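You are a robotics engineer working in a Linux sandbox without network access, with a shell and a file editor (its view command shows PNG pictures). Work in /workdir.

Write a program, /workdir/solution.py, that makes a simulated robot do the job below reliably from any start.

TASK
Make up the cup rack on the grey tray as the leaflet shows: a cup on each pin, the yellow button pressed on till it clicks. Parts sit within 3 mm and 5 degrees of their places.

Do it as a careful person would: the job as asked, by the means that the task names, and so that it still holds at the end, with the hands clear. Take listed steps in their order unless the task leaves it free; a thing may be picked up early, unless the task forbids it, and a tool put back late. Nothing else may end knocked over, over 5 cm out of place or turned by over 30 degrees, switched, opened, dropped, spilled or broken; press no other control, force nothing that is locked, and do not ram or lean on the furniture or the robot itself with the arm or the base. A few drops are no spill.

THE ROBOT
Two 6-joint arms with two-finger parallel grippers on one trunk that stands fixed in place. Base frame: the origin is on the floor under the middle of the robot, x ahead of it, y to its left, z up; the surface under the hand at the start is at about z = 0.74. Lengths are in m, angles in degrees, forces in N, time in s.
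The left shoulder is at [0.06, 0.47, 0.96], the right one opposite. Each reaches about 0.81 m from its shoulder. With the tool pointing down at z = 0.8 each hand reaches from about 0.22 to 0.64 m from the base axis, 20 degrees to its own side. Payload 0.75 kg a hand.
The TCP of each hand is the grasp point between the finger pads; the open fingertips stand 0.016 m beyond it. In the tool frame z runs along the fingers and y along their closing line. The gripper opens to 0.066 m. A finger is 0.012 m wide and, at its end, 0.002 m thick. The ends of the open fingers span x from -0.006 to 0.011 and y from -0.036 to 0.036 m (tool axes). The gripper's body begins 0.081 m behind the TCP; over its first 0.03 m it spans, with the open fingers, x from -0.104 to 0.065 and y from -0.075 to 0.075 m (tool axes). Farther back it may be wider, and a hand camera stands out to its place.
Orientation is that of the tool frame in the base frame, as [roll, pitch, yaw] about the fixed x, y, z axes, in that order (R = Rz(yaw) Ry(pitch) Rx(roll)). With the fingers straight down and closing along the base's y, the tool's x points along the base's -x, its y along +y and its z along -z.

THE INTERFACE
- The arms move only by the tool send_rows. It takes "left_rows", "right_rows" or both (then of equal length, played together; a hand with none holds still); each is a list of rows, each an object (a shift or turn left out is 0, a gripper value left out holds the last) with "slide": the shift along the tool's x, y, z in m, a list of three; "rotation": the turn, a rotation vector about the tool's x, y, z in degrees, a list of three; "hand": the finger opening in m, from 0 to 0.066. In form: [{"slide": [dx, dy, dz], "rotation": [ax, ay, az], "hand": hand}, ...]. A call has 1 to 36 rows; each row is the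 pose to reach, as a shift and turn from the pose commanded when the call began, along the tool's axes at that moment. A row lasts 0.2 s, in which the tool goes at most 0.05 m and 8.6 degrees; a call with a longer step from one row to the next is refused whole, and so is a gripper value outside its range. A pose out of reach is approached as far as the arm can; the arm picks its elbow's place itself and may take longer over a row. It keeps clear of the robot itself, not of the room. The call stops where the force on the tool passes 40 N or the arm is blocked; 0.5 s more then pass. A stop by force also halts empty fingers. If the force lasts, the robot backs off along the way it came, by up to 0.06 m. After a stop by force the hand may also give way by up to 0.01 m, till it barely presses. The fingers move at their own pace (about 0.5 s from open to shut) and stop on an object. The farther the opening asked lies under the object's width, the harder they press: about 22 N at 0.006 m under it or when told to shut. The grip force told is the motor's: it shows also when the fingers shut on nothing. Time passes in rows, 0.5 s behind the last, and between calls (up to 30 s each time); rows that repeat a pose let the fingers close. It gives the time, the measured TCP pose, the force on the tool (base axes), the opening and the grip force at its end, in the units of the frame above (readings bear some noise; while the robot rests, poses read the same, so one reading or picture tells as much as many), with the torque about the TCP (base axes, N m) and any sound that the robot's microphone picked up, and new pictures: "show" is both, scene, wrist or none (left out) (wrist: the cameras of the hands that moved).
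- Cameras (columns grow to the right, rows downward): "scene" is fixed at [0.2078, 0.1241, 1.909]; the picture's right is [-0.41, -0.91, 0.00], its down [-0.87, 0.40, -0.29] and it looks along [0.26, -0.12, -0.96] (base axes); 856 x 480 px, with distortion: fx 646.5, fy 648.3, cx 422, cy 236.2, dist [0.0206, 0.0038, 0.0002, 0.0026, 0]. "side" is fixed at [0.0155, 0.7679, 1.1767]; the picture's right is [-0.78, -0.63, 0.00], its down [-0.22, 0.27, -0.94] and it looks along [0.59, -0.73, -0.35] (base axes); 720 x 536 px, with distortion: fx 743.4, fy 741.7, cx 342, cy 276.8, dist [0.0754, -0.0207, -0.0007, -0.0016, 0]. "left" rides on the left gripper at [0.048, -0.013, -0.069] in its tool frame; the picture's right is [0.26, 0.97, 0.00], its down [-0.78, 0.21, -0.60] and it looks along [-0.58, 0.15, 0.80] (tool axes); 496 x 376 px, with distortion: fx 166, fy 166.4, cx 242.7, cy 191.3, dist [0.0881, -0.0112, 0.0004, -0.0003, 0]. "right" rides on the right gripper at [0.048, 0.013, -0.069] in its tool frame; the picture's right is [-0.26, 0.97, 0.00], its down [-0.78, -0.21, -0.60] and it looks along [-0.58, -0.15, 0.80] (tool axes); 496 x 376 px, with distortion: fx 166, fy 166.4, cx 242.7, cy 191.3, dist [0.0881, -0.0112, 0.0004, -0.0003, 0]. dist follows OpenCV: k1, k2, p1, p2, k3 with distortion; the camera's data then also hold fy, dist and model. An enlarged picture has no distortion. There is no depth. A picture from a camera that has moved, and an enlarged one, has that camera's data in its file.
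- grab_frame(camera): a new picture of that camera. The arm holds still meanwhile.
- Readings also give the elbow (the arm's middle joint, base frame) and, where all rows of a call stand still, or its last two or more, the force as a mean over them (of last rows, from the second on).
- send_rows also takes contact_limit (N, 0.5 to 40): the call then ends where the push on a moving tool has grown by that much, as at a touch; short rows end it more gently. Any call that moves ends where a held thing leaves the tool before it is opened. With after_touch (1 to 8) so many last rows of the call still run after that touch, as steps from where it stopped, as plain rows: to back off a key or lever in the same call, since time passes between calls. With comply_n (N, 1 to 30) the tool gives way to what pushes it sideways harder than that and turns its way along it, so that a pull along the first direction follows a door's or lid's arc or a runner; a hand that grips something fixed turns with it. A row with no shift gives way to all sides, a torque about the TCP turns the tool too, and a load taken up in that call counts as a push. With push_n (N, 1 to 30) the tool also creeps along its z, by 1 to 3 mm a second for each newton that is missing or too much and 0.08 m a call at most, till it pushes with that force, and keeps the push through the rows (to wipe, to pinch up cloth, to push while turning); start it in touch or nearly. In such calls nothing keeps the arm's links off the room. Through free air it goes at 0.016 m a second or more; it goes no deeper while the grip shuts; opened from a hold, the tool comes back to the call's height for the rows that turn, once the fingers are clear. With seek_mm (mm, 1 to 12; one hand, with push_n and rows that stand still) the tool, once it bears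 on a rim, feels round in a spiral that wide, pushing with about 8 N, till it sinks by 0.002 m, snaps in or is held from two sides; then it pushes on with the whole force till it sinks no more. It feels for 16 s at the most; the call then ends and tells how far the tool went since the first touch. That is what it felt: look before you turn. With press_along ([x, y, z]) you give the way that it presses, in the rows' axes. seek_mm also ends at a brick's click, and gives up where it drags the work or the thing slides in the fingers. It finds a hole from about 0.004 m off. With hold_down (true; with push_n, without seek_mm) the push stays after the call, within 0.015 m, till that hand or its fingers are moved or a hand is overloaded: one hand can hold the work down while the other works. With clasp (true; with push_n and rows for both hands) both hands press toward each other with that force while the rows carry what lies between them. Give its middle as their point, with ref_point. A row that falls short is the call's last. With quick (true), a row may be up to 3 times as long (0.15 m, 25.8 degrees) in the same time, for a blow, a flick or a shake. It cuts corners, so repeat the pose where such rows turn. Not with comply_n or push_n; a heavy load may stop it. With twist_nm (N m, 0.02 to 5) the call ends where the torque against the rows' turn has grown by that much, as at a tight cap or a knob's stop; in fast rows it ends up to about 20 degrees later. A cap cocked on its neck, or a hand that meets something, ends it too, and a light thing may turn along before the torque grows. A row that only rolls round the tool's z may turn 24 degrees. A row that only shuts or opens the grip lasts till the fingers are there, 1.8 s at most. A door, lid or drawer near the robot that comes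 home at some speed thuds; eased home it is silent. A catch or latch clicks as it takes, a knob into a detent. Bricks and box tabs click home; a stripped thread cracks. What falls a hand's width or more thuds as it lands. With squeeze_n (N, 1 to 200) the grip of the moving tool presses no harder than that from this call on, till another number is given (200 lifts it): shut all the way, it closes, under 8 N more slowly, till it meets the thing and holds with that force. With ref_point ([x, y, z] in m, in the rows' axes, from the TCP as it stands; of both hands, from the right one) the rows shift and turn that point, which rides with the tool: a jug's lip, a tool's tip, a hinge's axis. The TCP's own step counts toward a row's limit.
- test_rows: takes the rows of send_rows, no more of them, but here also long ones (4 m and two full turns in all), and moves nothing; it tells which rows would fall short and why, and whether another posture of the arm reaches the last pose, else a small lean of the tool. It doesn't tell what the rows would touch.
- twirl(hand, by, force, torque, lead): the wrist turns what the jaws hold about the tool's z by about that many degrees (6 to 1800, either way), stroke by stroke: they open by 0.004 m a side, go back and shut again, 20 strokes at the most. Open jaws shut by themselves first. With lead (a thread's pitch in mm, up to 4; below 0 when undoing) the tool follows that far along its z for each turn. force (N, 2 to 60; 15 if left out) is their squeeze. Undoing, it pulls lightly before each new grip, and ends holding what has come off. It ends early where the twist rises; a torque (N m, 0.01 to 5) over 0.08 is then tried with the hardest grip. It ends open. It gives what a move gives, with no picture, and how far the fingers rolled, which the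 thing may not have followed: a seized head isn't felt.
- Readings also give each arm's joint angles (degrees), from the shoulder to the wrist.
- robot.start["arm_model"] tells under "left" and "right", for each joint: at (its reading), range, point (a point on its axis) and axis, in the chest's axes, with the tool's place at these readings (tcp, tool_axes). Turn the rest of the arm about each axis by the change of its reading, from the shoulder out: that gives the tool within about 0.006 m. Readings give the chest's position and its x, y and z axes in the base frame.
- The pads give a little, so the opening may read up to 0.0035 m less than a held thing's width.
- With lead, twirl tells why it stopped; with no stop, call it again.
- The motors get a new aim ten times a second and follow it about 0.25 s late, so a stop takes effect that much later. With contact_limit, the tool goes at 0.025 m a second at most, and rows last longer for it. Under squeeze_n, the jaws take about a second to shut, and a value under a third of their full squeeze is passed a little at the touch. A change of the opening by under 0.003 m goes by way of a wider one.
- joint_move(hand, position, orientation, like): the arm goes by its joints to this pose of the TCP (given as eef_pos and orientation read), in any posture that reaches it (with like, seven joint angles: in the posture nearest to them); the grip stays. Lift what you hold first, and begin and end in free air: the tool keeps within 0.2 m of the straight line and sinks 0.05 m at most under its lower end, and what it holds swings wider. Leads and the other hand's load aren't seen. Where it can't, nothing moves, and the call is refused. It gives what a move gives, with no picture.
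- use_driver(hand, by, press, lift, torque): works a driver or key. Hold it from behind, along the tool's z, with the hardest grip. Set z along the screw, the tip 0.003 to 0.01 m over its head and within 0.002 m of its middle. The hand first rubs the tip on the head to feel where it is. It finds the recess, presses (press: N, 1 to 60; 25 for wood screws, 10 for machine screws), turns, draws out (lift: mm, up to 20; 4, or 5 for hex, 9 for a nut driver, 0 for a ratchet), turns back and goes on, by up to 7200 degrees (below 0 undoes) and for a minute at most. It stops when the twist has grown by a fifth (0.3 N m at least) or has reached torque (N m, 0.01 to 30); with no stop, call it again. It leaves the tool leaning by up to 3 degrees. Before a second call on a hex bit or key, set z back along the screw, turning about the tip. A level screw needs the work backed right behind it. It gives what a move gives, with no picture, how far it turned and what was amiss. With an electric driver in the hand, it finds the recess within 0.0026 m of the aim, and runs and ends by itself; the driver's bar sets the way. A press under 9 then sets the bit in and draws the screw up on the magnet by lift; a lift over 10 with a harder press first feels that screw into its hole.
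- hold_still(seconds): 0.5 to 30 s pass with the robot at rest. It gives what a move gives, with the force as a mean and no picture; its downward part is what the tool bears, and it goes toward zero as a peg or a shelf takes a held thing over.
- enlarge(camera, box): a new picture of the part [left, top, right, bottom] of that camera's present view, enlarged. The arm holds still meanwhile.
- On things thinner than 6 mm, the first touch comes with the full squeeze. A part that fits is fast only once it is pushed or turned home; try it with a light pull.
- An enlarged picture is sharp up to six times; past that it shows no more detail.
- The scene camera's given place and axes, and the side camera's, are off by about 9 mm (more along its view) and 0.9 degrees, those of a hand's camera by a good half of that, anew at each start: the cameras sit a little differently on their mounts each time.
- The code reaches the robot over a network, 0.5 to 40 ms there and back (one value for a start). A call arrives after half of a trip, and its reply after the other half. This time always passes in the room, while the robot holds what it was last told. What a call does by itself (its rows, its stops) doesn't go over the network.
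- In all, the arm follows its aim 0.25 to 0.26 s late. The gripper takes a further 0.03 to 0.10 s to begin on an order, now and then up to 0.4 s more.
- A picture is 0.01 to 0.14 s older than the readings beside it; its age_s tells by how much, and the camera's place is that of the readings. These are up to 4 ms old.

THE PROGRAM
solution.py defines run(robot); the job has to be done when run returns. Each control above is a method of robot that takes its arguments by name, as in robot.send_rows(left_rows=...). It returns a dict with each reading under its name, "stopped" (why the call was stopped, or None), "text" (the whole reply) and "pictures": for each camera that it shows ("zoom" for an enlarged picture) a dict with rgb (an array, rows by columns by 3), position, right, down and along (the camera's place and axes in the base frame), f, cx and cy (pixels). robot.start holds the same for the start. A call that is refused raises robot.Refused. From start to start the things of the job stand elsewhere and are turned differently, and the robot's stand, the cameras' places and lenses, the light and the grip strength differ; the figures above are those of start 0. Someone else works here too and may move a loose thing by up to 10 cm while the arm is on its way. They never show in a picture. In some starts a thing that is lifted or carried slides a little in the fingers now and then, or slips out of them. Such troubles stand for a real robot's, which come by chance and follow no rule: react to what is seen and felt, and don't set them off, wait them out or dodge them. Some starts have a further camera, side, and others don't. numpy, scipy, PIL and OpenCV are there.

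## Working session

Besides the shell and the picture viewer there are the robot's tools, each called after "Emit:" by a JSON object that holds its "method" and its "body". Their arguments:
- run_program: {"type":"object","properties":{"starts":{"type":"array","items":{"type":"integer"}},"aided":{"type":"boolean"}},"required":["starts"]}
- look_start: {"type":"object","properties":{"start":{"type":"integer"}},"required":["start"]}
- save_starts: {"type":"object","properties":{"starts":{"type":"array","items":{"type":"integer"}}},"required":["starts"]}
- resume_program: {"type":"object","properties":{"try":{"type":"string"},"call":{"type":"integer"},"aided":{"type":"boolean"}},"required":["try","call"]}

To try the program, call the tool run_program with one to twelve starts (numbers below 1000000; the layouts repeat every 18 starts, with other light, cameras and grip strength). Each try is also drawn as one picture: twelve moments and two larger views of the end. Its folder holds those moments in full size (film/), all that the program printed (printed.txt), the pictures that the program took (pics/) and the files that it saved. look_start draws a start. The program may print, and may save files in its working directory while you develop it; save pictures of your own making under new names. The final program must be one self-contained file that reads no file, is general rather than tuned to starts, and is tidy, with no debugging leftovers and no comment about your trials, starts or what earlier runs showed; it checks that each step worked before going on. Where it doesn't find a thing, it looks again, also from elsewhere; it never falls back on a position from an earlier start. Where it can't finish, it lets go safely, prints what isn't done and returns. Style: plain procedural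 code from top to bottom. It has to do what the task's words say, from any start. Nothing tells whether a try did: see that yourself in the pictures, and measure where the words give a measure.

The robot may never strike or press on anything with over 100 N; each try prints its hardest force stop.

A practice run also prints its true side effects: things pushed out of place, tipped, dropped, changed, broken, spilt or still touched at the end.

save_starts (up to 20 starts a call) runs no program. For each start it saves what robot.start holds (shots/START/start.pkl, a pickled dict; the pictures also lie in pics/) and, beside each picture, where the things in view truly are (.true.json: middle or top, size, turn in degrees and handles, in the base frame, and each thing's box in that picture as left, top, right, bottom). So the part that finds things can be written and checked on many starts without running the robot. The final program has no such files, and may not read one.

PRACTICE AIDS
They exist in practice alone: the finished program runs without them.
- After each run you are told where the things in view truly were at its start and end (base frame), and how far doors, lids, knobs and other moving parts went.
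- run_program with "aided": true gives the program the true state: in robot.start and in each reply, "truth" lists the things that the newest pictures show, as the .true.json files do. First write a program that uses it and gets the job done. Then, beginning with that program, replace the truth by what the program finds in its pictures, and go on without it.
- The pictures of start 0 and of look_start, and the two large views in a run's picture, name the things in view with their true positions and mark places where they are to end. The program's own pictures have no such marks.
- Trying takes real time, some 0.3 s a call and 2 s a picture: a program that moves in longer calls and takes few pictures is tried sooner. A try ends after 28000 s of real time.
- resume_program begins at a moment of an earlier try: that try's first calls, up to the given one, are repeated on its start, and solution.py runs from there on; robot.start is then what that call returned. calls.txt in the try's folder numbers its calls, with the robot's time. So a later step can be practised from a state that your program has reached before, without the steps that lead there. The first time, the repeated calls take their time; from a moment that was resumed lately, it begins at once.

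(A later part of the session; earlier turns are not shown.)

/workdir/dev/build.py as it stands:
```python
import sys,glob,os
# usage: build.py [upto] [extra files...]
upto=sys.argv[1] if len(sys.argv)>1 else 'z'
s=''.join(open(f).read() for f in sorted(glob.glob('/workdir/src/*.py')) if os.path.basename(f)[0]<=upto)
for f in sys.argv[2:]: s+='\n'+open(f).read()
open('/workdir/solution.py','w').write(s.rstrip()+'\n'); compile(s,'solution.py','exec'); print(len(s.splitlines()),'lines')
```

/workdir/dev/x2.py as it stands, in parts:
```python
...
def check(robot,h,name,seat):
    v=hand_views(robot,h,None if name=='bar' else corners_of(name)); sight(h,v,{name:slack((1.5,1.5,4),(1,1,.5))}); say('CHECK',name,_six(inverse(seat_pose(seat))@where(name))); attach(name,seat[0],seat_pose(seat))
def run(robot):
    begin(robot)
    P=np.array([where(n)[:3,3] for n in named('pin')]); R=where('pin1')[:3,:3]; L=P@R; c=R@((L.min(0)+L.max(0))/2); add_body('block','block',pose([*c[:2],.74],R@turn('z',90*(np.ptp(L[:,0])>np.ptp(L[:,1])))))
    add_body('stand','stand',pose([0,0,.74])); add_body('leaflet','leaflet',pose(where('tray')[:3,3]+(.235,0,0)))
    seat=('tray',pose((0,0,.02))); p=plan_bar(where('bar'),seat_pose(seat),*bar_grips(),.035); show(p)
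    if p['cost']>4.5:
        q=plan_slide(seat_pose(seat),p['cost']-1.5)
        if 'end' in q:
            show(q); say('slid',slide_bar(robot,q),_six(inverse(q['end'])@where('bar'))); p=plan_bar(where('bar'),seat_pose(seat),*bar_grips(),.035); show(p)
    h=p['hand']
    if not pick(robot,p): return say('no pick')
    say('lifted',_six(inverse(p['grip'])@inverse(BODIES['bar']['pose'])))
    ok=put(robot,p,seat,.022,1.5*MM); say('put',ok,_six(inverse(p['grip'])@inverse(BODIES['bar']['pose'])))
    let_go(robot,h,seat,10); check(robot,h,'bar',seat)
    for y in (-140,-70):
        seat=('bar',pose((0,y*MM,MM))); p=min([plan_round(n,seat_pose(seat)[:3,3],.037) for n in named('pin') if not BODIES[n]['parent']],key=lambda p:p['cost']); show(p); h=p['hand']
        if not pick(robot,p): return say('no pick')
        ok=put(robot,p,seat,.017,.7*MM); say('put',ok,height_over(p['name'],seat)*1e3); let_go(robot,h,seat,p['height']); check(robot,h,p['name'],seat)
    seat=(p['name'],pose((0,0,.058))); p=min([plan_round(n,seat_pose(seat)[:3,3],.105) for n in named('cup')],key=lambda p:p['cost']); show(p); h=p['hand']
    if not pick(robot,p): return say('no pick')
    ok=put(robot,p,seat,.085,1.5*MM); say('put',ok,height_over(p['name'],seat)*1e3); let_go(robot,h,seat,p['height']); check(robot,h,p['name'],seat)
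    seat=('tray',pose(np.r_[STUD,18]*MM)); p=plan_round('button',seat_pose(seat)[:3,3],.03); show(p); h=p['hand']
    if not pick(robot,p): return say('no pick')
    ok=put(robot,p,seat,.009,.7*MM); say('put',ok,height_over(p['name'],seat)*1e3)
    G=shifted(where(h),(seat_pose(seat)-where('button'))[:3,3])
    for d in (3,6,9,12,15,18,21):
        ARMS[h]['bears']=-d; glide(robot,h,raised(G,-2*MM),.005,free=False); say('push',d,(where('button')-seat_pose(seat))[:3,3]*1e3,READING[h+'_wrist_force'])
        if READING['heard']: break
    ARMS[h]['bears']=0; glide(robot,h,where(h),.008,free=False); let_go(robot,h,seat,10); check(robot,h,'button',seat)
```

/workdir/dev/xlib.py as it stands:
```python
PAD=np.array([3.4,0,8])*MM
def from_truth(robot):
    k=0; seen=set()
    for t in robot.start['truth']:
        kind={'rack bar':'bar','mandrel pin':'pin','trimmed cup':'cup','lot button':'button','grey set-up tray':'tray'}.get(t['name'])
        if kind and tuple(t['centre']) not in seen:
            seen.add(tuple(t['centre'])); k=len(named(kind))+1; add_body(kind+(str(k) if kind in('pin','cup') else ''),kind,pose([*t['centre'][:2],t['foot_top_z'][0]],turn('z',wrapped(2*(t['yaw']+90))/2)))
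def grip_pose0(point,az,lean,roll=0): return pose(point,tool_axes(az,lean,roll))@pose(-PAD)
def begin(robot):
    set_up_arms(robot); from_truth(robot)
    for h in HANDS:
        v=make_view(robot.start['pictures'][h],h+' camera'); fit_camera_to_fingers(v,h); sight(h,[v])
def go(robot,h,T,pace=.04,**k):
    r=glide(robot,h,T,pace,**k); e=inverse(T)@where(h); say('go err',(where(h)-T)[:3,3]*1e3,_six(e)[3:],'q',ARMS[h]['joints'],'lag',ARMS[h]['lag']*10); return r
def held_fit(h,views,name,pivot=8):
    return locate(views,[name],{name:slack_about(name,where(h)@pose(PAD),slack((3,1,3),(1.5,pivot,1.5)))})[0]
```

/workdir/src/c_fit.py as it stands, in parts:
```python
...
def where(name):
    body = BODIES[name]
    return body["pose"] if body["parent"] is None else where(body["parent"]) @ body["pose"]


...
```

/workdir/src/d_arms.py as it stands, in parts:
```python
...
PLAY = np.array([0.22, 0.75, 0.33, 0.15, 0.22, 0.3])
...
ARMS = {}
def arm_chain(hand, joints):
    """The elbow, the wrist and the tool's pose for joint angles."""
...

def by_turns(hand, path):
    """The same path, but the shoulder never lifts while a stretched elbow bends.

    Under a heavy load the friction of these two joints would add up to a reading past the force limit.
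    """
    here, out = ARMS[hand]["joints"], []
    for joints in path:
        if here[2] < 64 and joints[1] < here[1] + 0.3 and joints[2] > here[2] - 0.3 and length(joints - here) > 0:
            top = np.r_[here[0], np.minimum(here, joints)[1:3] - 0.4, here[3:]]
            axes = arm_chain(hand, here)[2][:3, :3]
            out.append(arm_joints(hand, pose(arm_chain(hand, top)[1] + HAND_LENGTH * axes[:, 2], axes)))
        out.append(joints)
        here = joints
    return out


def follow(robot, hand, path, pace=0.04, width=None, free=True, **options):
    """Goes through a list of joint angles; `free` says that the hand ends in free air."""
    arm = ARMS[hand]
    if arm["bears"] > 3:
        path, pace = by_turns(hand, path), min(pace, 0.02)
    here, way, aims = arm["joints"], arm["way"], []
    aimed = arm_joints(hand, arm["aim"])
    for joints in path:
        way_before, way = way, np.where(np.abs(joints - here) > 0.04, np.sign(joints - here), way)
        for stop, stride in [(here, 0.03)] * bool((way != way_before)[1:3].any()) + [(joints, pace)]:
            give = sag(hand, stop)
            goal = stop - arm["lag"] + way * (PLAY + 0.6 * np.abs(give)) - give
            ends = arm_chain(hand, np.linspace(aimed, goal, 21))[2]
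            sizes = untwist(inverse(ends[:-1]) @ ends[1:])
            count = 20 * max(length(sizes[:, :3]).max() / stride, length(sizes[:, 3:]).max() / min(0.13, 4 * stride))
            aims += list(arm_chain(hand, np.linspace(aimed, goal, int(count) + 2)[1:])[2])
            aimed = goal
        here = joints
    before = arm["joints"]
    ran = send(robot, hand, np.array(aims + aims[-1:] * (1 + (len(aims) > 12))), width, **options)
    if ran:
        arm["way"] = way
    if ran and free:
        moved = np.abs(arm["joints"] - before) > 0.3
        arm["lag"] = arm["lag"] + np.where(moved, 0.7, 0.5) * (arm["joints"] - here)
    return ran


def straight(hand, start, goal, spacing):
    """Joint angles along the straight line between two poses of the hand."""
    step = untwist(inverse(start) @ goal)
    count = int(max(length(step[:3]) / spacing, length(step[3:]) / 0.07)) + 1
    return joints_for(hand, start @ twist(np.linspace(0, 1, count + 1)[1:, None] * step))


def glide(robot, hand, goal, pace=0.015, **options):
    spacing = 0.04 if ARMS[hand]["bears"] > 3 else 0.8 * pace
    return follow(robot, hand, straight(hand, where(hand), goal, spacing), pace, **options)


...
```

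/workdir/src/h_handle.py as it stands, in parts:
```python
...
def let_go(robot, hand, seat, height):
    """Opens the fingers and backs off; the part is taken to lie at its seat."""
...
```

Emit:
{"method": "resume_program", "body": {"try": "runs/012_start8", "call": 8}}

```text
start 8: the program ran to its end; ended at 136 s after 67 calls; force stops 10, the hardest at 40 N; side effects: mk bar is still touched; picture: runs/014_start8/film.png
truly, at the start (base frame, m): rack bar middle [0.641, 0.253, 0.749], turned 90.0 degrees; mandrel pin middle [0.395, -0.239, 0.824], turned -95.0 degrees; trimmed cup middle [0.495, 0.378, 0.784], turned -179.0 degrees; mandrel pin middle [0.455, -0.244, 0.824], turned -95.0 degrees; trimmed cup middle [0.426, 0.369, 0.784], turned -106.0 degrees; mandrel pin middle [0.515, -0.249, 0.824], turned -95.0 degrees; trimmed cup middle [0.318, -0.027, 0.784], turned 116.0 degrees; mandrel pin middle [0.42, -0.301, 0.824], turned -95.0 degrees; trimmed cup middle [0.631, 0.02, 0.784], turned -136.0 degrees; mandrel pin middle [0.48, -0.306, 0.824], turned -95.0 degrees; trimmed cup middle [0.339, 0.29, 0.784], turned -125.0 degrees; lot button middle [0.674, -0.173, 0.748], turned 61.0 degrees; pin block middle [0.452, -0.274, 0.755], turned -95.0 degrees; grey set-up tray middle [0.488, 0.01, 0.761], turned -90.0 degrees
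truly, at the end (base frame, m): rack bar middle [0.639, 0.253, 0.75], turned 90.0 degrees; mandrel pin middle [0.395, -0.239, 0.824], turned -95.0 degrees; trimmed cup middle [0.495, 0.378, 0.784], turned -179.0 degrees; mandrel pin middle [0.455, -0.244, 0.824], turned -95.0 degrees; trimmed cup middle [0.426, 0.369, 0.784], turned -106.0 degrees; mandrel pin middle [0.515, -0.249, 0.824], turned -95.0 degrees; trimmed cup middle [0.318, -0.027, 0.784], turned 116.0 degrees; mandrel pin middle [0.42, -0.301, 0.824], turned -95.0 degrees; trimmed cup middle [0.631, 0.02, 0.784], turned -136.0 degrees; mandrel pin middle [0.48, -0.306, 0.824], turned -95.0 degrees; trimmed cup middle [0.339, 0.29, 0.784], turned -125.0 degrees; lot button middle [0.674, -0.173, 0.748], turned 61.0 degrees; grey set-up tray middle [0.488, 0.01, 0.761], turned -90.0 degrees; leaflet middle [0.816, 0.024, 0.873], turned -91.0 degrees
fast [(-6, -2, 2)] STOP row 3  q [62.7 43.4] aim-q [0. 0. 0.] F [3.3, -1.6, -2.6] z4
   settled [ 0.1 -0.  -0.2 -0.2  1.3 -0.6] z1 [-5.7, 1.9, 9.7]
mid [(-6, -2, 4)] OK  q [62.9 42.9] aim-q [-4.5 -1.4  0.4] F [28.3, -6.3, -24.2] z5
   settled [ 0.1 -0.1 -0.3  0.4  1.2 -1.1] z1 [-7.8, 2.6, 5.0]
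slow [(-6, -2, 12)] OK  q [59.8 42.9] aim-q [-1.9 -1.6  0.5] F [4.0, -0.5, -13.0] z37
   settled [ 0.1 -0.1 -0.1 -0.3 -0.2  0.5] z2 [-15.2, 3.9, 4.5]
drag [(-2, 2, 2), (-4, 4, 2), (-7, 2, 3)] OK  q [61.3 46. ] aim-q [-4.2 -1.3  0.5] F [23.7, -4.4, -22.1] z7
   settled [-0.1  0.2 -0.7 -0.  -0.   0. ] z2 [-12.9, 3.8, 2.5]
elbowfirst [(-1, -3, 2), (-6, -3, 3)] STOP row 6  q [63.7 40.5] aim-q [0. 0. 0.] F [-2.0, 0.1, -2.1] z9
   settled [ 0.   0.4 -0.9 -0.4  1.3 -0.4] z2 [3.8, 0.2, 7.8]
fastpure [(-6, 1, 2)] STOP row 3  q [62.4 44.8] aim-q [0. 0. 0.] F [-11.4, 2.5, -0.6] z1
   settled [ 0.  -0.3  0.2  0.1  0.7 -0.4] z1 [-11.1, 3.2, 9.3]
dither [(-3, -1, 1), (-2, -2, 1), (-4.5, -1, 1), (-3.5, -2.5, 1), (-6, -1.5, 1)] STOP row 6  q [63.  43.1] aim-q [0. 0. 0.] F [-11.0, 2.2, -1.4] z3
   settled [ 0.1  0.1 -0.5  0.1  1.1 -0.8] z1 [-6.3, 2.0, 9.0]
fast [(-6, -2, 2)] STOP row 3  q [63.1 43.1] aim-q [0. 0. 0.] F [3.1, -0.3, -2.7] z1
   settled [ 0.2 -0.1 -0.1 -0.1  1.2 -0.8] z1 [1.2, 0.9, 9.6]
mid [(-6, -2, 4)] OK  q [62.8 42.6] aim-q [-4.4 -1.2  0.3] F [27.4, -4.6, -22.3] z6
   settled [ 0.2  0.1 -1.   1.   3.9 -2. ] z3 [-0.8, -0.4, -2.7]
slow [(-6, -2, 12)] OK  q [59.7 41.2] aim-q [-2.3 -1.   0.1] F [5.1, -1.2, -12.3] z45
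   settled [ 0.1 -0.  -0.3 -0.1  0.4  0.1] z2 [-18.2, 5.8, 6.9]
drag [(-2, 2, 2), (-4, 4, 2), (-7, 2, 3)] OK  q [61.3 45.6] aim-q [-4.1 -0.6 -0.2] F [19.4, -4.3, -19.8] z8
   settled [-0.1  0.1 -0.5 -0.1  0.4  0. ] z2 [-20.2, 5.3, 4.7]
elbowfirst [(-1, -3, 2), (-6, -3, 3)] STOP row 6  q [63.9 39.5] aim-q [0. 0. 0.] F [-1.0, -0.1, -2.6] z12
   settled [-0.1  0.3 -0.9 -0.1  1.6 -1. ] z1 [-10.4, 2.3, 8.2]
fastpure [(-6, 1, 2)] STOP row 3  q [62.6 44.4] aim-q [0. 0. 0.] F [3.4, -1.1, -0.3] z1
   settled [ 0.   0.2 -0.6 -0.   1.3 -0.6] z1 [-20.2, 6.6, 13.5]
dither [(-3, -1, 1), (-2, -2, 1), (-4.5, -1, 1), (-3.5, -2.5, 1), (-6, -1.5, 1)] STOP row 6  q [63.5 42.3] aim-q [0. 0. 0.] F [2.9, -1.3, -1.8] z2
   settled [ 0.1  0.1 -0.4 -0.   1.5 -0.6] z1 [-12.3, 3.8, 10.4]
```

```bash
cd /workdir && cat runs/014_start8/printed.txt | cut -c1-200
```

```text
fast [(-6, -2, 2)] STOP row 3  q [62.7 43.4] aim-q [0. 0. 0.] F [3.3, -1.6, -2.6] z4
   settled [ 0.1 -0.  -0.2 -0.2  1.3 -0.6] z1 [-5.7, 1.9, 9.7]
mid [(-6, -2, 4)] OK  q [62.9 42.9] aim-q [-4.5 -1.4  0.4] F [28.3, -6.3, -24.2] z5
   settled [ 0.1 -0.1 -0.3  0.4  1.2 -1.1] z1 [-7.8, 2.6, 5.0]
slow [(-6, -2, 12)] OK  q [59.8 42.9] aim-q [-1.9 -1.6  0.5] F [4.0, -0.5, -13.0] z37
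   settled [ 0.1 -0.1 -0.1 -0.3 -0.2  0.5] z2 [-15.2, 3.9, 4.5]
drag [(-2, 2, 2), (-4, 4, 2), (-7, 2, 3)] OK  q [61.3 46. ] aim-q [-4.2 -1.3  0.5] F [23.7, -4.4, -22.1] z7
   settled [-0.1  0.2 -0.7 -0.  -0.   0. ] z2 [-12.9, 3.8, 2.5]
elbowfirst [(-1, -3, 2), (-6, -3, 3)] STOP row 6  q [63.7 40.5] aim-q [0. 0. 0.] F [-2.0, 0.1, -2.1] z9
   settled [ 0.   0.4 -0.9 -0.4  1.3 -0.4] z2 [3.8, 0.2, 7.8]
fastpure [(-6, 1, 2)] STOP row 3  q [62.4 44.8] aim-q [0. 0. 0.] F [-11.4, 2.5, -0.6] z1
   settled [ 0.  -0.3  0.2  0.1  0.7 -0.4] z1 [-11.1, 3.2, 9.3]
dither [(-3, -1, 1), (-2, -2, 1), (-4.5, -1, 1), (-3.5, -2.5, 1), (-6, -1.5, 1)] STOP row 6  q [63.  43.1] aim-q [0. 0. 0.] F [-11.0, 2.2, -1.4] z3
   settled [ 0.1  0.1 -0.5  0.1  1.1 -0.8] z1 [-6.3, 2.0, 9.0]
fast [(-6, -2, 2)] STOP row 3  q [63.1 43.1] aim-q [0. 0. 0.] F [3.1, -0.3, -2.7] z1
   settled [ 0.2 -0.1 -0.1 -0.1  1.2 -0.8] z1 [1.2, 0.9, 9.6]
mid [(-6, -2, 4)] OK  q [62.8 42.6] aim-q [-4.4 -1.2  0.3] F [27.4, -4.6, -22.3] z6
   settled [ 0.2  0.1 -1.   1.   3.9 -2. ] z3 [-0.8, -0.4, -2.7]
slow [(-6, -2, 12)] OK  q [59.7 41.2] aim-q [-2.3 -1.   0.1] F [5.1, -1.2, -12.3] z45
   settled [ 0.1 -0.  -0.3 -0.1  0.4  0.1] z2 [-18.2, 5.8, 6.9]
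drag [(-2, 2, 2), (-4, 4, 2), (-7, 2, 3)] OK  q [61.3 45.6] aim-q [-4.1 -0.6 -0.2] F [19.4, -4.3, -19.8] z8
   settled [-0.1  0.1 -0.5 -0.1  0.4  0. ] z2 [-20.2, 5.3, 4.7]
elbowfirst [(-1, -3, 2), (-6, -3, 3)] STOP row 6  q [63.9 39.5] aim-q [0. 0. 0.] F [-1.0, -0.1, -2.6] z12
   settled [-0.1  0.3 -0.9 -0.1  1.6 -1. ] z1 [-10.4, 2.3, 8.2]
fastpure [(-6, 1, 2)] STOP row 3  q [62.6 44.4] aim-q [0. 0. 0.] F [3.4, -1.1, -0.3] z1
   settled [ 0.   0.2 -0.6 -0.   1.3 -0.6] z1 [-20.2, 6.6, 13.5]
dither [(-3, -1, 1), (-2, -2, 1), (-4.5, -1, 1), (-3.5, -2.5, 1), (-6, -1.5, 1)] STOP row 6  q [63.5 42.3] aim-q [0. 0. 0.] F [2.9, -1.3, -1.8] z2
   settled [ 0.1  0.1 -0.4 -0.   1.5 -0.6] z1 [-12.3, 3.8, 10.4]
```

```bash
cd /workdir && python3 - <<'E'
p='src/d_arms.py'; s=open(p).read()
a=s.index("def by_turns("); b=s.index("def follow(")
s=s[:a]+s[b:]
s=s.replace('''    """Goes through a list of joint angles; `free` says that the hand ends in free air."""
    arm = ARMS[hand]
    if arm["bears"] > 3:
        path, pace = by_turns(hand, path), min(pace, 0.02)
''','''    """Goes through a list of joint angles; `free` says that the hand ends in free air.

    A shoulder stalls if it is to lift a heavy load fast, so it is given only a small angle a row then.
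    """
    arm = ARMS[hand]
    climb, pace = (0.27, min(pace, 0.025)) if arm["bears"] > 3 else (2.5, pace)
''')
s=s.replace('''            aims += list(arm_chain(hand, np.linspace(aimed, goal, int(count) + 2)[1:])[2])''','''            count = max(count, (aimed[1] - goal[1]) / climb)
            aims += list(arm_chain(hand, np.linspace(aimed, goal, int(count) + 2)[1:])[2])''')
s=s.replace('''    spacing = 0.04 if ARMS[hand]["bears"] > 3 else 0.8 * pace
    return follow(robot, hand, straight(hand, where(hand), goal, spacing), pace, **options)''','''    return follow(robot, hand, straight(hand, where(hand), goal, max(0.8 * pace, 0.008)), pace, **options)''')
s=s.replace("way * (PLAY + 0.6 * np.abs(give)) - give","way * (PLAY + 0.33 * np.abs(give)) - 1.1 * give")
open(p,'w').write(s)
p='dev/x2.py'; s=open(p).read()
s=s.replace("    let_go(robot,h,seat,10); check(robot,h,'bar',seat)\n","    let_go(robot,h,seat,10); check(robot,h,'bar',seat)\n    if not ok: return\n")
open(p,'w').write(s)
E
python3 dev/build.py h dev/xlib.py dev/x2.py dev/harness.py; grep "PLAN\|put\|CHECK\|push\|heard\|stopped" runs/012_start4/trace.txt | cut -c1-200; awk '/PLAN/{n++} n==3' runs/012_start4/trace.txt | cut -c1-200 | tail -32
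```

```text
1336 lines
[3 c0 2s] PLAN {'cost': np.float64(0.7489265691180165), 'hand': 'right', 'name': 'bar', 'height': 10, 'turn': 0} lean 20
[10 c22 54s] put True [ 0.2 -0.3  0.6 -0.1  0.2  0.1]
[11 c26 59s] CHECK bar [ 0.4  0.6 -0.4  0.1  0.1 -0.1]
[11 c26 59s] PLAN {'cost': np.float64(0.043644235098595704), 'hand': 'right', 'name': 'pin1', 'height': 100, 'turn': np.float64(15.581569402741696)} lean 20
[18 c49 94s] put True -0.7673594060972899
[19 c53 99s] CHECK pin1 [ 1.1  0.1 -1.2  0.1 -0.1  0. ]
[19 c53 99s] PLAN {'cost': np.float64(0.4002693167227029), 'hand': 'right', 'name': 'pin4', 'height': 100, 'turn': np.float64(48.552608362016116)} lean 20
[26 c79 138s] put True -0.567615404060362
[27 c83 144s] CHECK pin4 [ 0.9  0.9 -1.1  0.2 -0.1  0. ]
[27 c83 144s] PLAN {'cost': np.float64(6.187021449792571), 'hand': 'left', 'name': 'cup3', 'height': 56, 'turn': np.float64(35.75618576939749)} lean 45
[34 c107 189s] put True 1.8263243553856556
[35 c111 194s] CHECK cup3 [ 0.4 -0.5  1.1 -0.8 -0.8  0. ]
[35 c111 195s] PLAN {'cost': np.float64(3.554911674399103), 'hand': 'right', 'name': 'button', 'height': 10, 'turn': np.float64(-75.43028034573186)} lean 27
[42 c139 243s] put True 1.8511867195685205
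[42 c140 245s]     send_rows r {'n': 3} t197 [441.   60.2 782.8] F [3.5, 4.3, 10.7] w24.8 33.0  {'heard': 'snap'} 
[42 c140 245s] push 3 [1.4 0.3 0.5] [3.5, 4.3, 10.7]
[43 c145 251s] CHECK button [-0.1 -0.2  0.5  0.6 -0.9  0. ]
[22 c65 120s]     send_rows r {'n': 23} t93 [ 486.1 -112.1  898.9] F [0.5, -0.9, 1.3] w15.2 32.8   
[22 c65 120s]       err [-2.4 -0.9 -6.8] dq [ 1.6  2.2  8.8 -0.2 -7.6 -7.2] q [ 38.  33.  74.   8.  57. -30.] way [ 1  1  1  1 -1 -1]
[23 c67 123s]   locate pin4 0.74 step [-1.   0.2 -0.2  0.   1.3  0. ] sd [0.2 0.1 0.2 0.1 0.2 1.5] pin4:319/0.7
[24 c67 123s]   locate right 0.80 step [ 0.6 -0.2  0.7 -0.  -0.   0.1] sd [0.6 0.6 0.3 0.1 0.1 0.1] bar:333/0.8 pin1:240/0.6 cup2:28/0.6 cup4:25/0.5 tray:426/0.9
[24 c68 125s]     send_rows r {'n': 3} t94 [ 486.  -110.2  895.1] F [8.4, 7.4, -4.2] w15.2 32.7   
[24 c68 125s]       err [-1.7  2.4 -3.7] dq [ 2.3  3.9  0.4  1.9 -3.  -1.5] q [ 38.  33.  76.   9.  54. -30.] way [-1 -1  1  1 -1 -1]
[24 c69 125s]     send_rows r {'n': 2} t95 [ 487.2 -111.7  894.9] F [10.6, 9.1, -4.3] w15.2 33.0   
[24 c69 125s]       err [-0.1  0.5 -0.2] dq [ 1.3  1.4 -2.5 -1.9  1.9 -0.6] q [ 37.  33.  76.   9.  54. -30.] way [-1 -1  1 -1 -1 -1]
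[24 c70 127s]     send_rows r {'n': 3} t96 [ 486.5 -112.1  898.6] F [3.9, 2.9, -6.3] w15.2 33.0   
[24 c70 127s]       err [-1.6  0.7 -0.4] dq [0.4 0.3 0.2 1.8 1.  3.7] q [ 37.  32.  76.   9.  55. -29.] way [-1 -1 -1  1  1  1]
[25 c72 128s]   locate pin4 0.75 step [-0.1 -0.   0.   0.   0.1  0. ] sd [0.2 0.1 0.2 0.1 0.2 1.5] pin4:306/0.8
[26 c72 129s]   locate right 0.79 step [ 0.1  0.1 -0.2  0.   0.  -0. ] sd [0.5 0.5 0.2 0.1 0.1 0.1] bar:346/0.9 pin1:235/0.6 cup2:43/0.5 cup4:31/0.5 tray:415/0.9
[26 c73 130s]     send_rows r {'n': 3} t97 [ 488.2 -111.8  892.2] F [0.3, 1.5, 1.0] w15.2 33.2   
[26 c73 130s]       err [0.9 0.5 1.3] dq [ 0.5 -0.1 -2.3 -1.6  0.9  1.2] q [ 37.  33.  76.   9.  53. -30.] way [-1  1  1  1 -1 -1]
[26 c74 131s]     send_rows r {'n': 3} t98 [ 487.3 -113.2  890.8] F [9.8, 8.5, -5.0] w15.2 33.7   
[26 c74 131s]       err [-0.7 -0.9 -1.4] dq [-1.3  0.9  0.9  2.6  0.7 -3.6] q [ 37.  33.  76.   9.  54. -30.] way [-1 -1  1  1  1 -1]
[26 c75 132s]     send_rows r {'n': 2} t99 [ 488.2 -114.6  890.9] F [5.1, 1.8, -5.9] w15.2 32.6   
[26 c75 132s]       err [ 0.6 -2.9  0.1] dq [-1.1 -0.8  0.4 -4.4  2.1  3.9] q [ 37.  33.  76.   9.  54. -30.] way [ 1 -1  1 -1 -1  1]
[26 c76 133s]     send_rows r {'n': 3} t100 [ 490.1 -112.5  891.7] F [-9.7, -7.8, -2.3] w15.2 32.9   
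[26 c76 133s]       err [ 3.1 -0.1  0.9] dq [-1.2  1.6 -4.  -1.8 -0.4  0.8] q [ 37.  33.  76.   9.  53. -30.] way [ 1  1 -1  1 -1 -1]
[26 c77 134s]     send_rows r {'n': 3} t102 [ 486.2 -113.6  889.9] F [8.0, 6.3, -4.9] w15.2 32.6   
[26 c77 134s]       err [-2.3 -1.4 -1.9] dq [-1.1  0.6  1.9  3.2  2.6 -2.9] q [ 37.  33.  76.   9.  54. -30.] way [ 1 -1  1  1  1 -1]
[26 c78 136s]     send_rows r {'n': 6} t103 [ 488.5 -111.3  877.8] F [0.5, -0.2, 1.8] w15.2 33.2   
[26 c78 136s]       err [1.4 1.1 1.9] dq [ 0.1  0.4 -4.2 -0.1  2.  -0.5] q [ 37.  34.  77.   9.  51. -31.] way [ 1  1  1  1 -1 -1]
[26 c79 138s]     send_rows r {'n': 3} t104 [ 488.6 -110.8  869.3] F [0.0, -0.3, 3.3] w15.2 32.8   
[26 c79 138s]       err [1.7 1.7 2.4] dq [ 0.5  0.  -4.3 -0.8  1.3  2.5] q [ 37.  35.  78.  10.  50. -31.] way [ 1  1  1  1 -1 -1]
[26 c79 138s] put True -0.567615404060362
[26 c80 140s]     send_rows r {'n': 2} t106 [ 489.5 -110.3  869.8] F [1.8, 1.0, 2.1] w33.2 0.0   
[26 c81 142s]     send_rows r {'n': 11} t108 [ 472.6 -133.2  946.6] F [5.4, 4.5, -2.1] w33.2 0.1   
[26 c81 142s]       err [-1.7  3.2  2. ] dq [ 3.8 -0.1 -3.7 -0.4  3.  -2.7] q [ 36.  25.  80.   9.  58. -31.] way [-1 -1  1 -1  1 -1]
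[27 c83 144s]   locate right 0.80 step [ 0.4 -0.2  0.3 -0.1 -0.   0.1] sd [0.5 0.6 0.3 0.1 0.1 0.1] bar:407/0.8 pin1:266/0.7 cup1:9/0.3 cup2:10/1.0 pin3:8/0.5 pin4:415/0.7 tray:411/0.9 block:44/0.9
[27 c83 144s] CHECK pin4 [ 0.9  0.9 -1.1  0.2 -0.1  0. ]
```

Emit:
{"method": "run_program", "body": {"starts": [8,5,6,17], "aided": true}}

```text
start 8: the program ran to its end; ended at 31 s after 16 calls; force stops 1, the hardest at 40 N; side effects: none; picture: runs/015_start8/film.png
truly, at the start (base frame, m): rack bar middle [0.641, 0.253, 0.749], turned 90.0 degrees; mandrel pin middle [0.395, -0.239, 0.824], turned -95.0 degrees; trimmed cup middle [0.495, 0.378, 0.784], turned -179.0 degrees; mandrel pin middle [0.455, -0.244, 0.824], turned -95.0 degrees; trimmed cup middle [0.426, 0.369, 0.784], turned -106.0 degrees; mandrel pin middle [0.515, -0.249, 0.824], turned -95.0 degrees; trimmed cup middle [0.318, -0.027, 0.784], turned 116.0 degrees; mandrel pin middle [0.42, -0.301, 0.824], turned -95.0 degrees; trimmed cup middle [0.631, 0.02, 0.784], turned -136.0 degrees; mandrel pin middle [0.48, -0.306, 0.824], turned -95.0 degrees; trimmed cup middle [0.339, 0.29, 0.784], turned -125.0 degrees; lot button middle [0.674, -0.173, 0.748], turned 61.0 degrees; pin block middle [0.452, -0.274, 0.755], turned -95.0 degrees; grey set-up tray middle [0.488, 0.01, 0.761], turned -90.0 degrees
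truly, at the end (base frame, m): rack bar middle [0.631, 0.257, 0.749], turned 90.0 degrees; mandrel pin middle [0.395, -0.239, 0.824], turned -95.0 degrees; trimmed cup middle [0.495, 0.378, 0.784], turned -179.0 degrees; mandrel pin middle [0.455, -0.244, 0.824], turned -95.0 degrees; trimmed cup middle [0.426, 0.369, 0.784], turned -106.0 degrees; mandrel pin middle [0.515, -0.249, 0.824], turned -95.0 degrees; trimmed cup middle [0.318, -0.027, 0.784], turned 116.0 degrees; mandrel pin middle [0.42, -0.301, 0.824], turned -95.0 degrees; trimmed cup middle [0.631, 0.02, 0.784], turned -136.0 degrees; mandrel pin middle [0.48, -0.306, 0.824], turned -95.0 degrees; trimmed cup middle [0.339, 0.29, 0.784], turned -125.0 degrees; lot button middle [0.674, -0.173, 0.748], turned 61.0 degrees; leaflet middle [0.816, 0.024, 0.873], turned -91.0 degrees; grey set-up tray middle [0.488, 0.01, 0.761], turned -90.0 degrees

start 5: the program ran to its end; ended at 262 s after 181 calls; force stops 0; side effects: none; picture: runs/015_start5/film.png
truly, at the start (base frame, m): rack bar middle [0.625, 0.072, 0.749], turned -92.0 degrees; mandrel pin middle [0.507, -0.23, 0.824], turned -121.0 degrees; trimmed cup middle [0.664, 0.358, 0.784], turned -37.0 degrees; mandrel pin middle [0.558, -0.261, 0.824], turned -121.0 degrees; trimmed cup middle [0.58, 0.426, 0.784], turned -80.0 degrees; mandrel pin middle [0.609, -0.292, 0.824], turned -121.0 degrees; trimmed cup middle [0.451, 0.327, 0.784], turned -86.0 degrees; mandrel pin middle [0.501, -0.296, 0.824], turned -121.0 degrees; trimmed cup middle [0.527, 0.329, 0.784], turned -174.0 degrees; mandrel pin middle [0.552, -0.328, 0.824], turned -121.0 degrees; trimmed cup middle [0.307, 0.366, 0.784], turned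 175.0 degrees; lot button middle [0.383, -0.173, 0.748], turned -121.0 degrees; pin block middle [0.542, -0.287, 0.755], turned -121.0 degrees; grey set-up tray middle [0.488, 0.01, 0.761], turned -90.0 degrees
truly, at the end (base frame, m): rack bar middle [0.489, 0.009, 0.769], turned -90.0 degrees; mandrel pin middle [0.507, -0.23, 0.824], turned -121.0 degrees; trimmed cup middle [0.488, -0.062, 0.863], turned -77.0 degrees; mandrel pin middle [0.558, -0.261, 0.824], turned -121.0 degrees; trimmed cup middle [0.58, 0.426, 0.784], turned -80.0 degrees; mandrel pin middle [0.609, -0.292, 0.824], turned -121.0 degrees; trimmed cup middle [0.451, 0.327, 0.784], turned -86.0 degrees; mandrel pin middle [0.489, -0.131, 0.832], turned -104.0 degrees; trimmed cup middle [0.526, 0.33, 0.784], turned -169.0 degrees; mandrel pin middle [0.489, -0.061, 0.832], turned -76.0 degrees; trimmed cup middle [0.307, 0.366, 0.784], turned 175.0 degrees; lot button middle [0.442, 0.115, 0.766], turned -49.0 degrees; grey set-up tray middle [0.488, 0.01, 0.761], turned -90.0 degrees; leaflet middle [0.802, -0.004, 0.873], turned -84.0 degrees; pin block middle [0.542, -0.287, 0.755], turned -121.0 degrees; brown mailer right front ear middle [0.376, 0.925, 0.741], turned to -0.0 degrees (shut 90.0, open 0.0)
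truly, parts that move: brown mailer right front ear turns from 90 (shut) to 0 (open) degrees: -0 at the start, -0 to -0 on the way, -0 at the end; brown mailer right inner wall turns from 90 (shut) to 0 (open) degrees: 0 at the start, 0 to 0 on the way, 0 at the end

start 6: the program ran to its end; ended at 54 s after 32 calls; force stops 2, the hardest at 40 N; side effects: none; picture: runs/015_start6/film.png
truly, at the start (base frame, m): rack bar middle [0.668, -0.135, 0.749], turned -96.0 degrees; mandrel pin middle [0.533, -0.407, 0.824], turned -62.0 degrees; trimmed cup middle [0.365, -0.056, 0.784], turned 116.0 degrees; mandrel pin middle [0.586, -0.379, 0.824], turned -62.0 degrees; trimmed cup middle [0.46, 0.304, 0.784], turned -116.0 degrees; mandrel pin middle [0.639, -0.351, 0.824], turned -62.0 degrees; trimmed cup middle [0.474, 0.202, 0.784], turned -106.0 degrees; mandrel pin middle [0.587, -0.446, 0.824], turned -62.0 degrees; trimmed cup middle [0.561, 0.235, 0.784], turned -85.0 degrees; mandrel pin middle [0.64, -0.418, 0.824], turned -62.0 degrees; trimmed cup middle [0.343, 0.07, 0.784], turned 67.0 degrees; lot button middle [0.439, -0.327, 0.748], turned 140.0 degrees; pin block middle [0.6, -0.405, 0.755], turned -62.0 degrees; grey set-up tray middle [0.538, -0.09, 0.761], turned -90.0 degrees; core plate middle [0.493, -0.68, 0.749], turned -90.0 degrees; stripper plate middle [0.588, -0.68, 0.745], turned -90.0 degrees
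truly, at the end (base frame, m): rack bar middle [0.657, -0.141, 0.749], turned -104.0 degrees; mandrel pin middle [0.533, -0.407, 0.824], turned -62.0 degrees; trimmed cup middle [0.365, -0.056, 0.784], turned 116.0 degrees; mandrel pin middle [0.586, -0.379, 0.824], turned -62.0 degrees; trimmed cup middle [0.46, 0.304, 0.784], turned -116.0 degrees; mandrel pin middle [0.639, -0.351, 0.824], turned -62.0 degrees; trimmed cup middle [0.474, 0.202, 0.784], turned -106.0 degrees; mandrel pin middle [0.587, -0.446, 0.824], turned -62.0 degrees; trimmed cup middle [0.561, 0.235, 0.784], turned -85.0 degrees; mandrel pin middle [0.64, -0.418, 0.824], turned -62.0 degrees; trimmed cup middle [0.343, 0.07, 0.784], turned 67.0 degrees; lot button middle [0.439, -0.327, 0.748], turned 140.0 degrees; grey set-up tray middle [0.538, -0.09, 0.761], turned -90.0 degrees; pin block middle [0.6, -0.405, 0.755], turned -62.0 degrees; leaflet middle [0.838, 0.039, 0.873], turned -86.0 degrees; brown mailer right front ear middle [0.426, 0.825, 0.741], turned to -0.0 degrees (shut 90.0, open 0.0)
truly, parts that move: brown mailer right front ear turns from 90 (shut) to 0 (open) degrees: -0 at the start, -0 to -0 on the way, -0 at the end

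start 17: the program ran to its end; ended at 51 s after 30 calls; force stops 2, the hardest at 40 N; side effects: none; picture: runs/015_start17/film.png
truly, at the start (base frame, m): rack bar middle [0.695, 0.19, 0.749], turned -85.0 degrees; mandrel pin middle [0.469, -0.093, 0.824], turned -87.0 degrees; trimmed cup middle [0.639, 0.517, 0.784], turned 20.0 degrees; mandrel pin middle [0.529, -0.09, 0.824], turned -87.0 degrees; trimmed cup middle [0.521, 0.525, 0.784], turned 48.0 degrees; mandrel pin middle [0.589, -0.088, 0.824], turned -87.0 degrees; trimmed cup middle [0.373, 0.131, 0.784], turned 52.0 degrees; mandrel pin middle [0.502, -0.152, 0.824], turned -87.0 degrees; trimmed cup middle [0.278, 0.284, 0.784], turned -21.0 degrees; mandrel pin middle [0.562, -0.149, 0.824], turned -87.0 degrees; trimmed cup middle [0.641, 0.427, 0.784], turned -13.0 degrees; lot button middle [0.523, -0.278, 0.748], turned 7.0 degrees; mould base middle [0.538, -0.68, 0.805], turned -90.0 degrees; riser block middle [0.498, -0.855, 0.762], turned -90.0 degrees; core plate middle [0.493, -0.43, 0.749], turned -90.0 degrees; grey set-up tray middle [0.538, 0.16, 0.761], turned -90.0 degrees
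truly, at the end (base frame, m): rack bar middle [0.661, 0.213, 0.749], turned -74.0 degrees; mandrel pin middle [0.469, -0.093, 0.824], turned -87.0 degrees; trimmed cup middle [0.639, 0.517, 0.784], turned 20.0 degrees; mandrel pin middle [0.529, -0.09, 0.824], turned -87.0 degrees; trimmed cup middle [0.521, 0.525, 0.784], turned 48.0 degrees; mandrel pin middle [0.589, -0.088, 0.824], turned -87.0 degrees; trimmed cup middle [0.373, 0.131, 0.784], turned 52.0 degrees; mandrel pin middle [0.502, -0.152, 0.824], turned -87.0 degrees; trimmed cup middle [0.278, 0.284, 0.784], turned -21.0 degrees; mandrel pin middle [0.562, -0.149, 0.824], turned -87.0 degrees; trimmed cup middle [0.641, 0.427, 0.784], turned -13.0 degrees; lot button middle [0.523, -0.278, 0.748], turned 7.0 degrees; grey set-up tray middle [0.538, 0.16, 0.761], turned -90.0 degrees; leaflet middle [0.865, 0.175, 0.873], turned -93.0 degrees; pin block middle [0.531, -0.12, 0.755], turned -87.0 degrees
```

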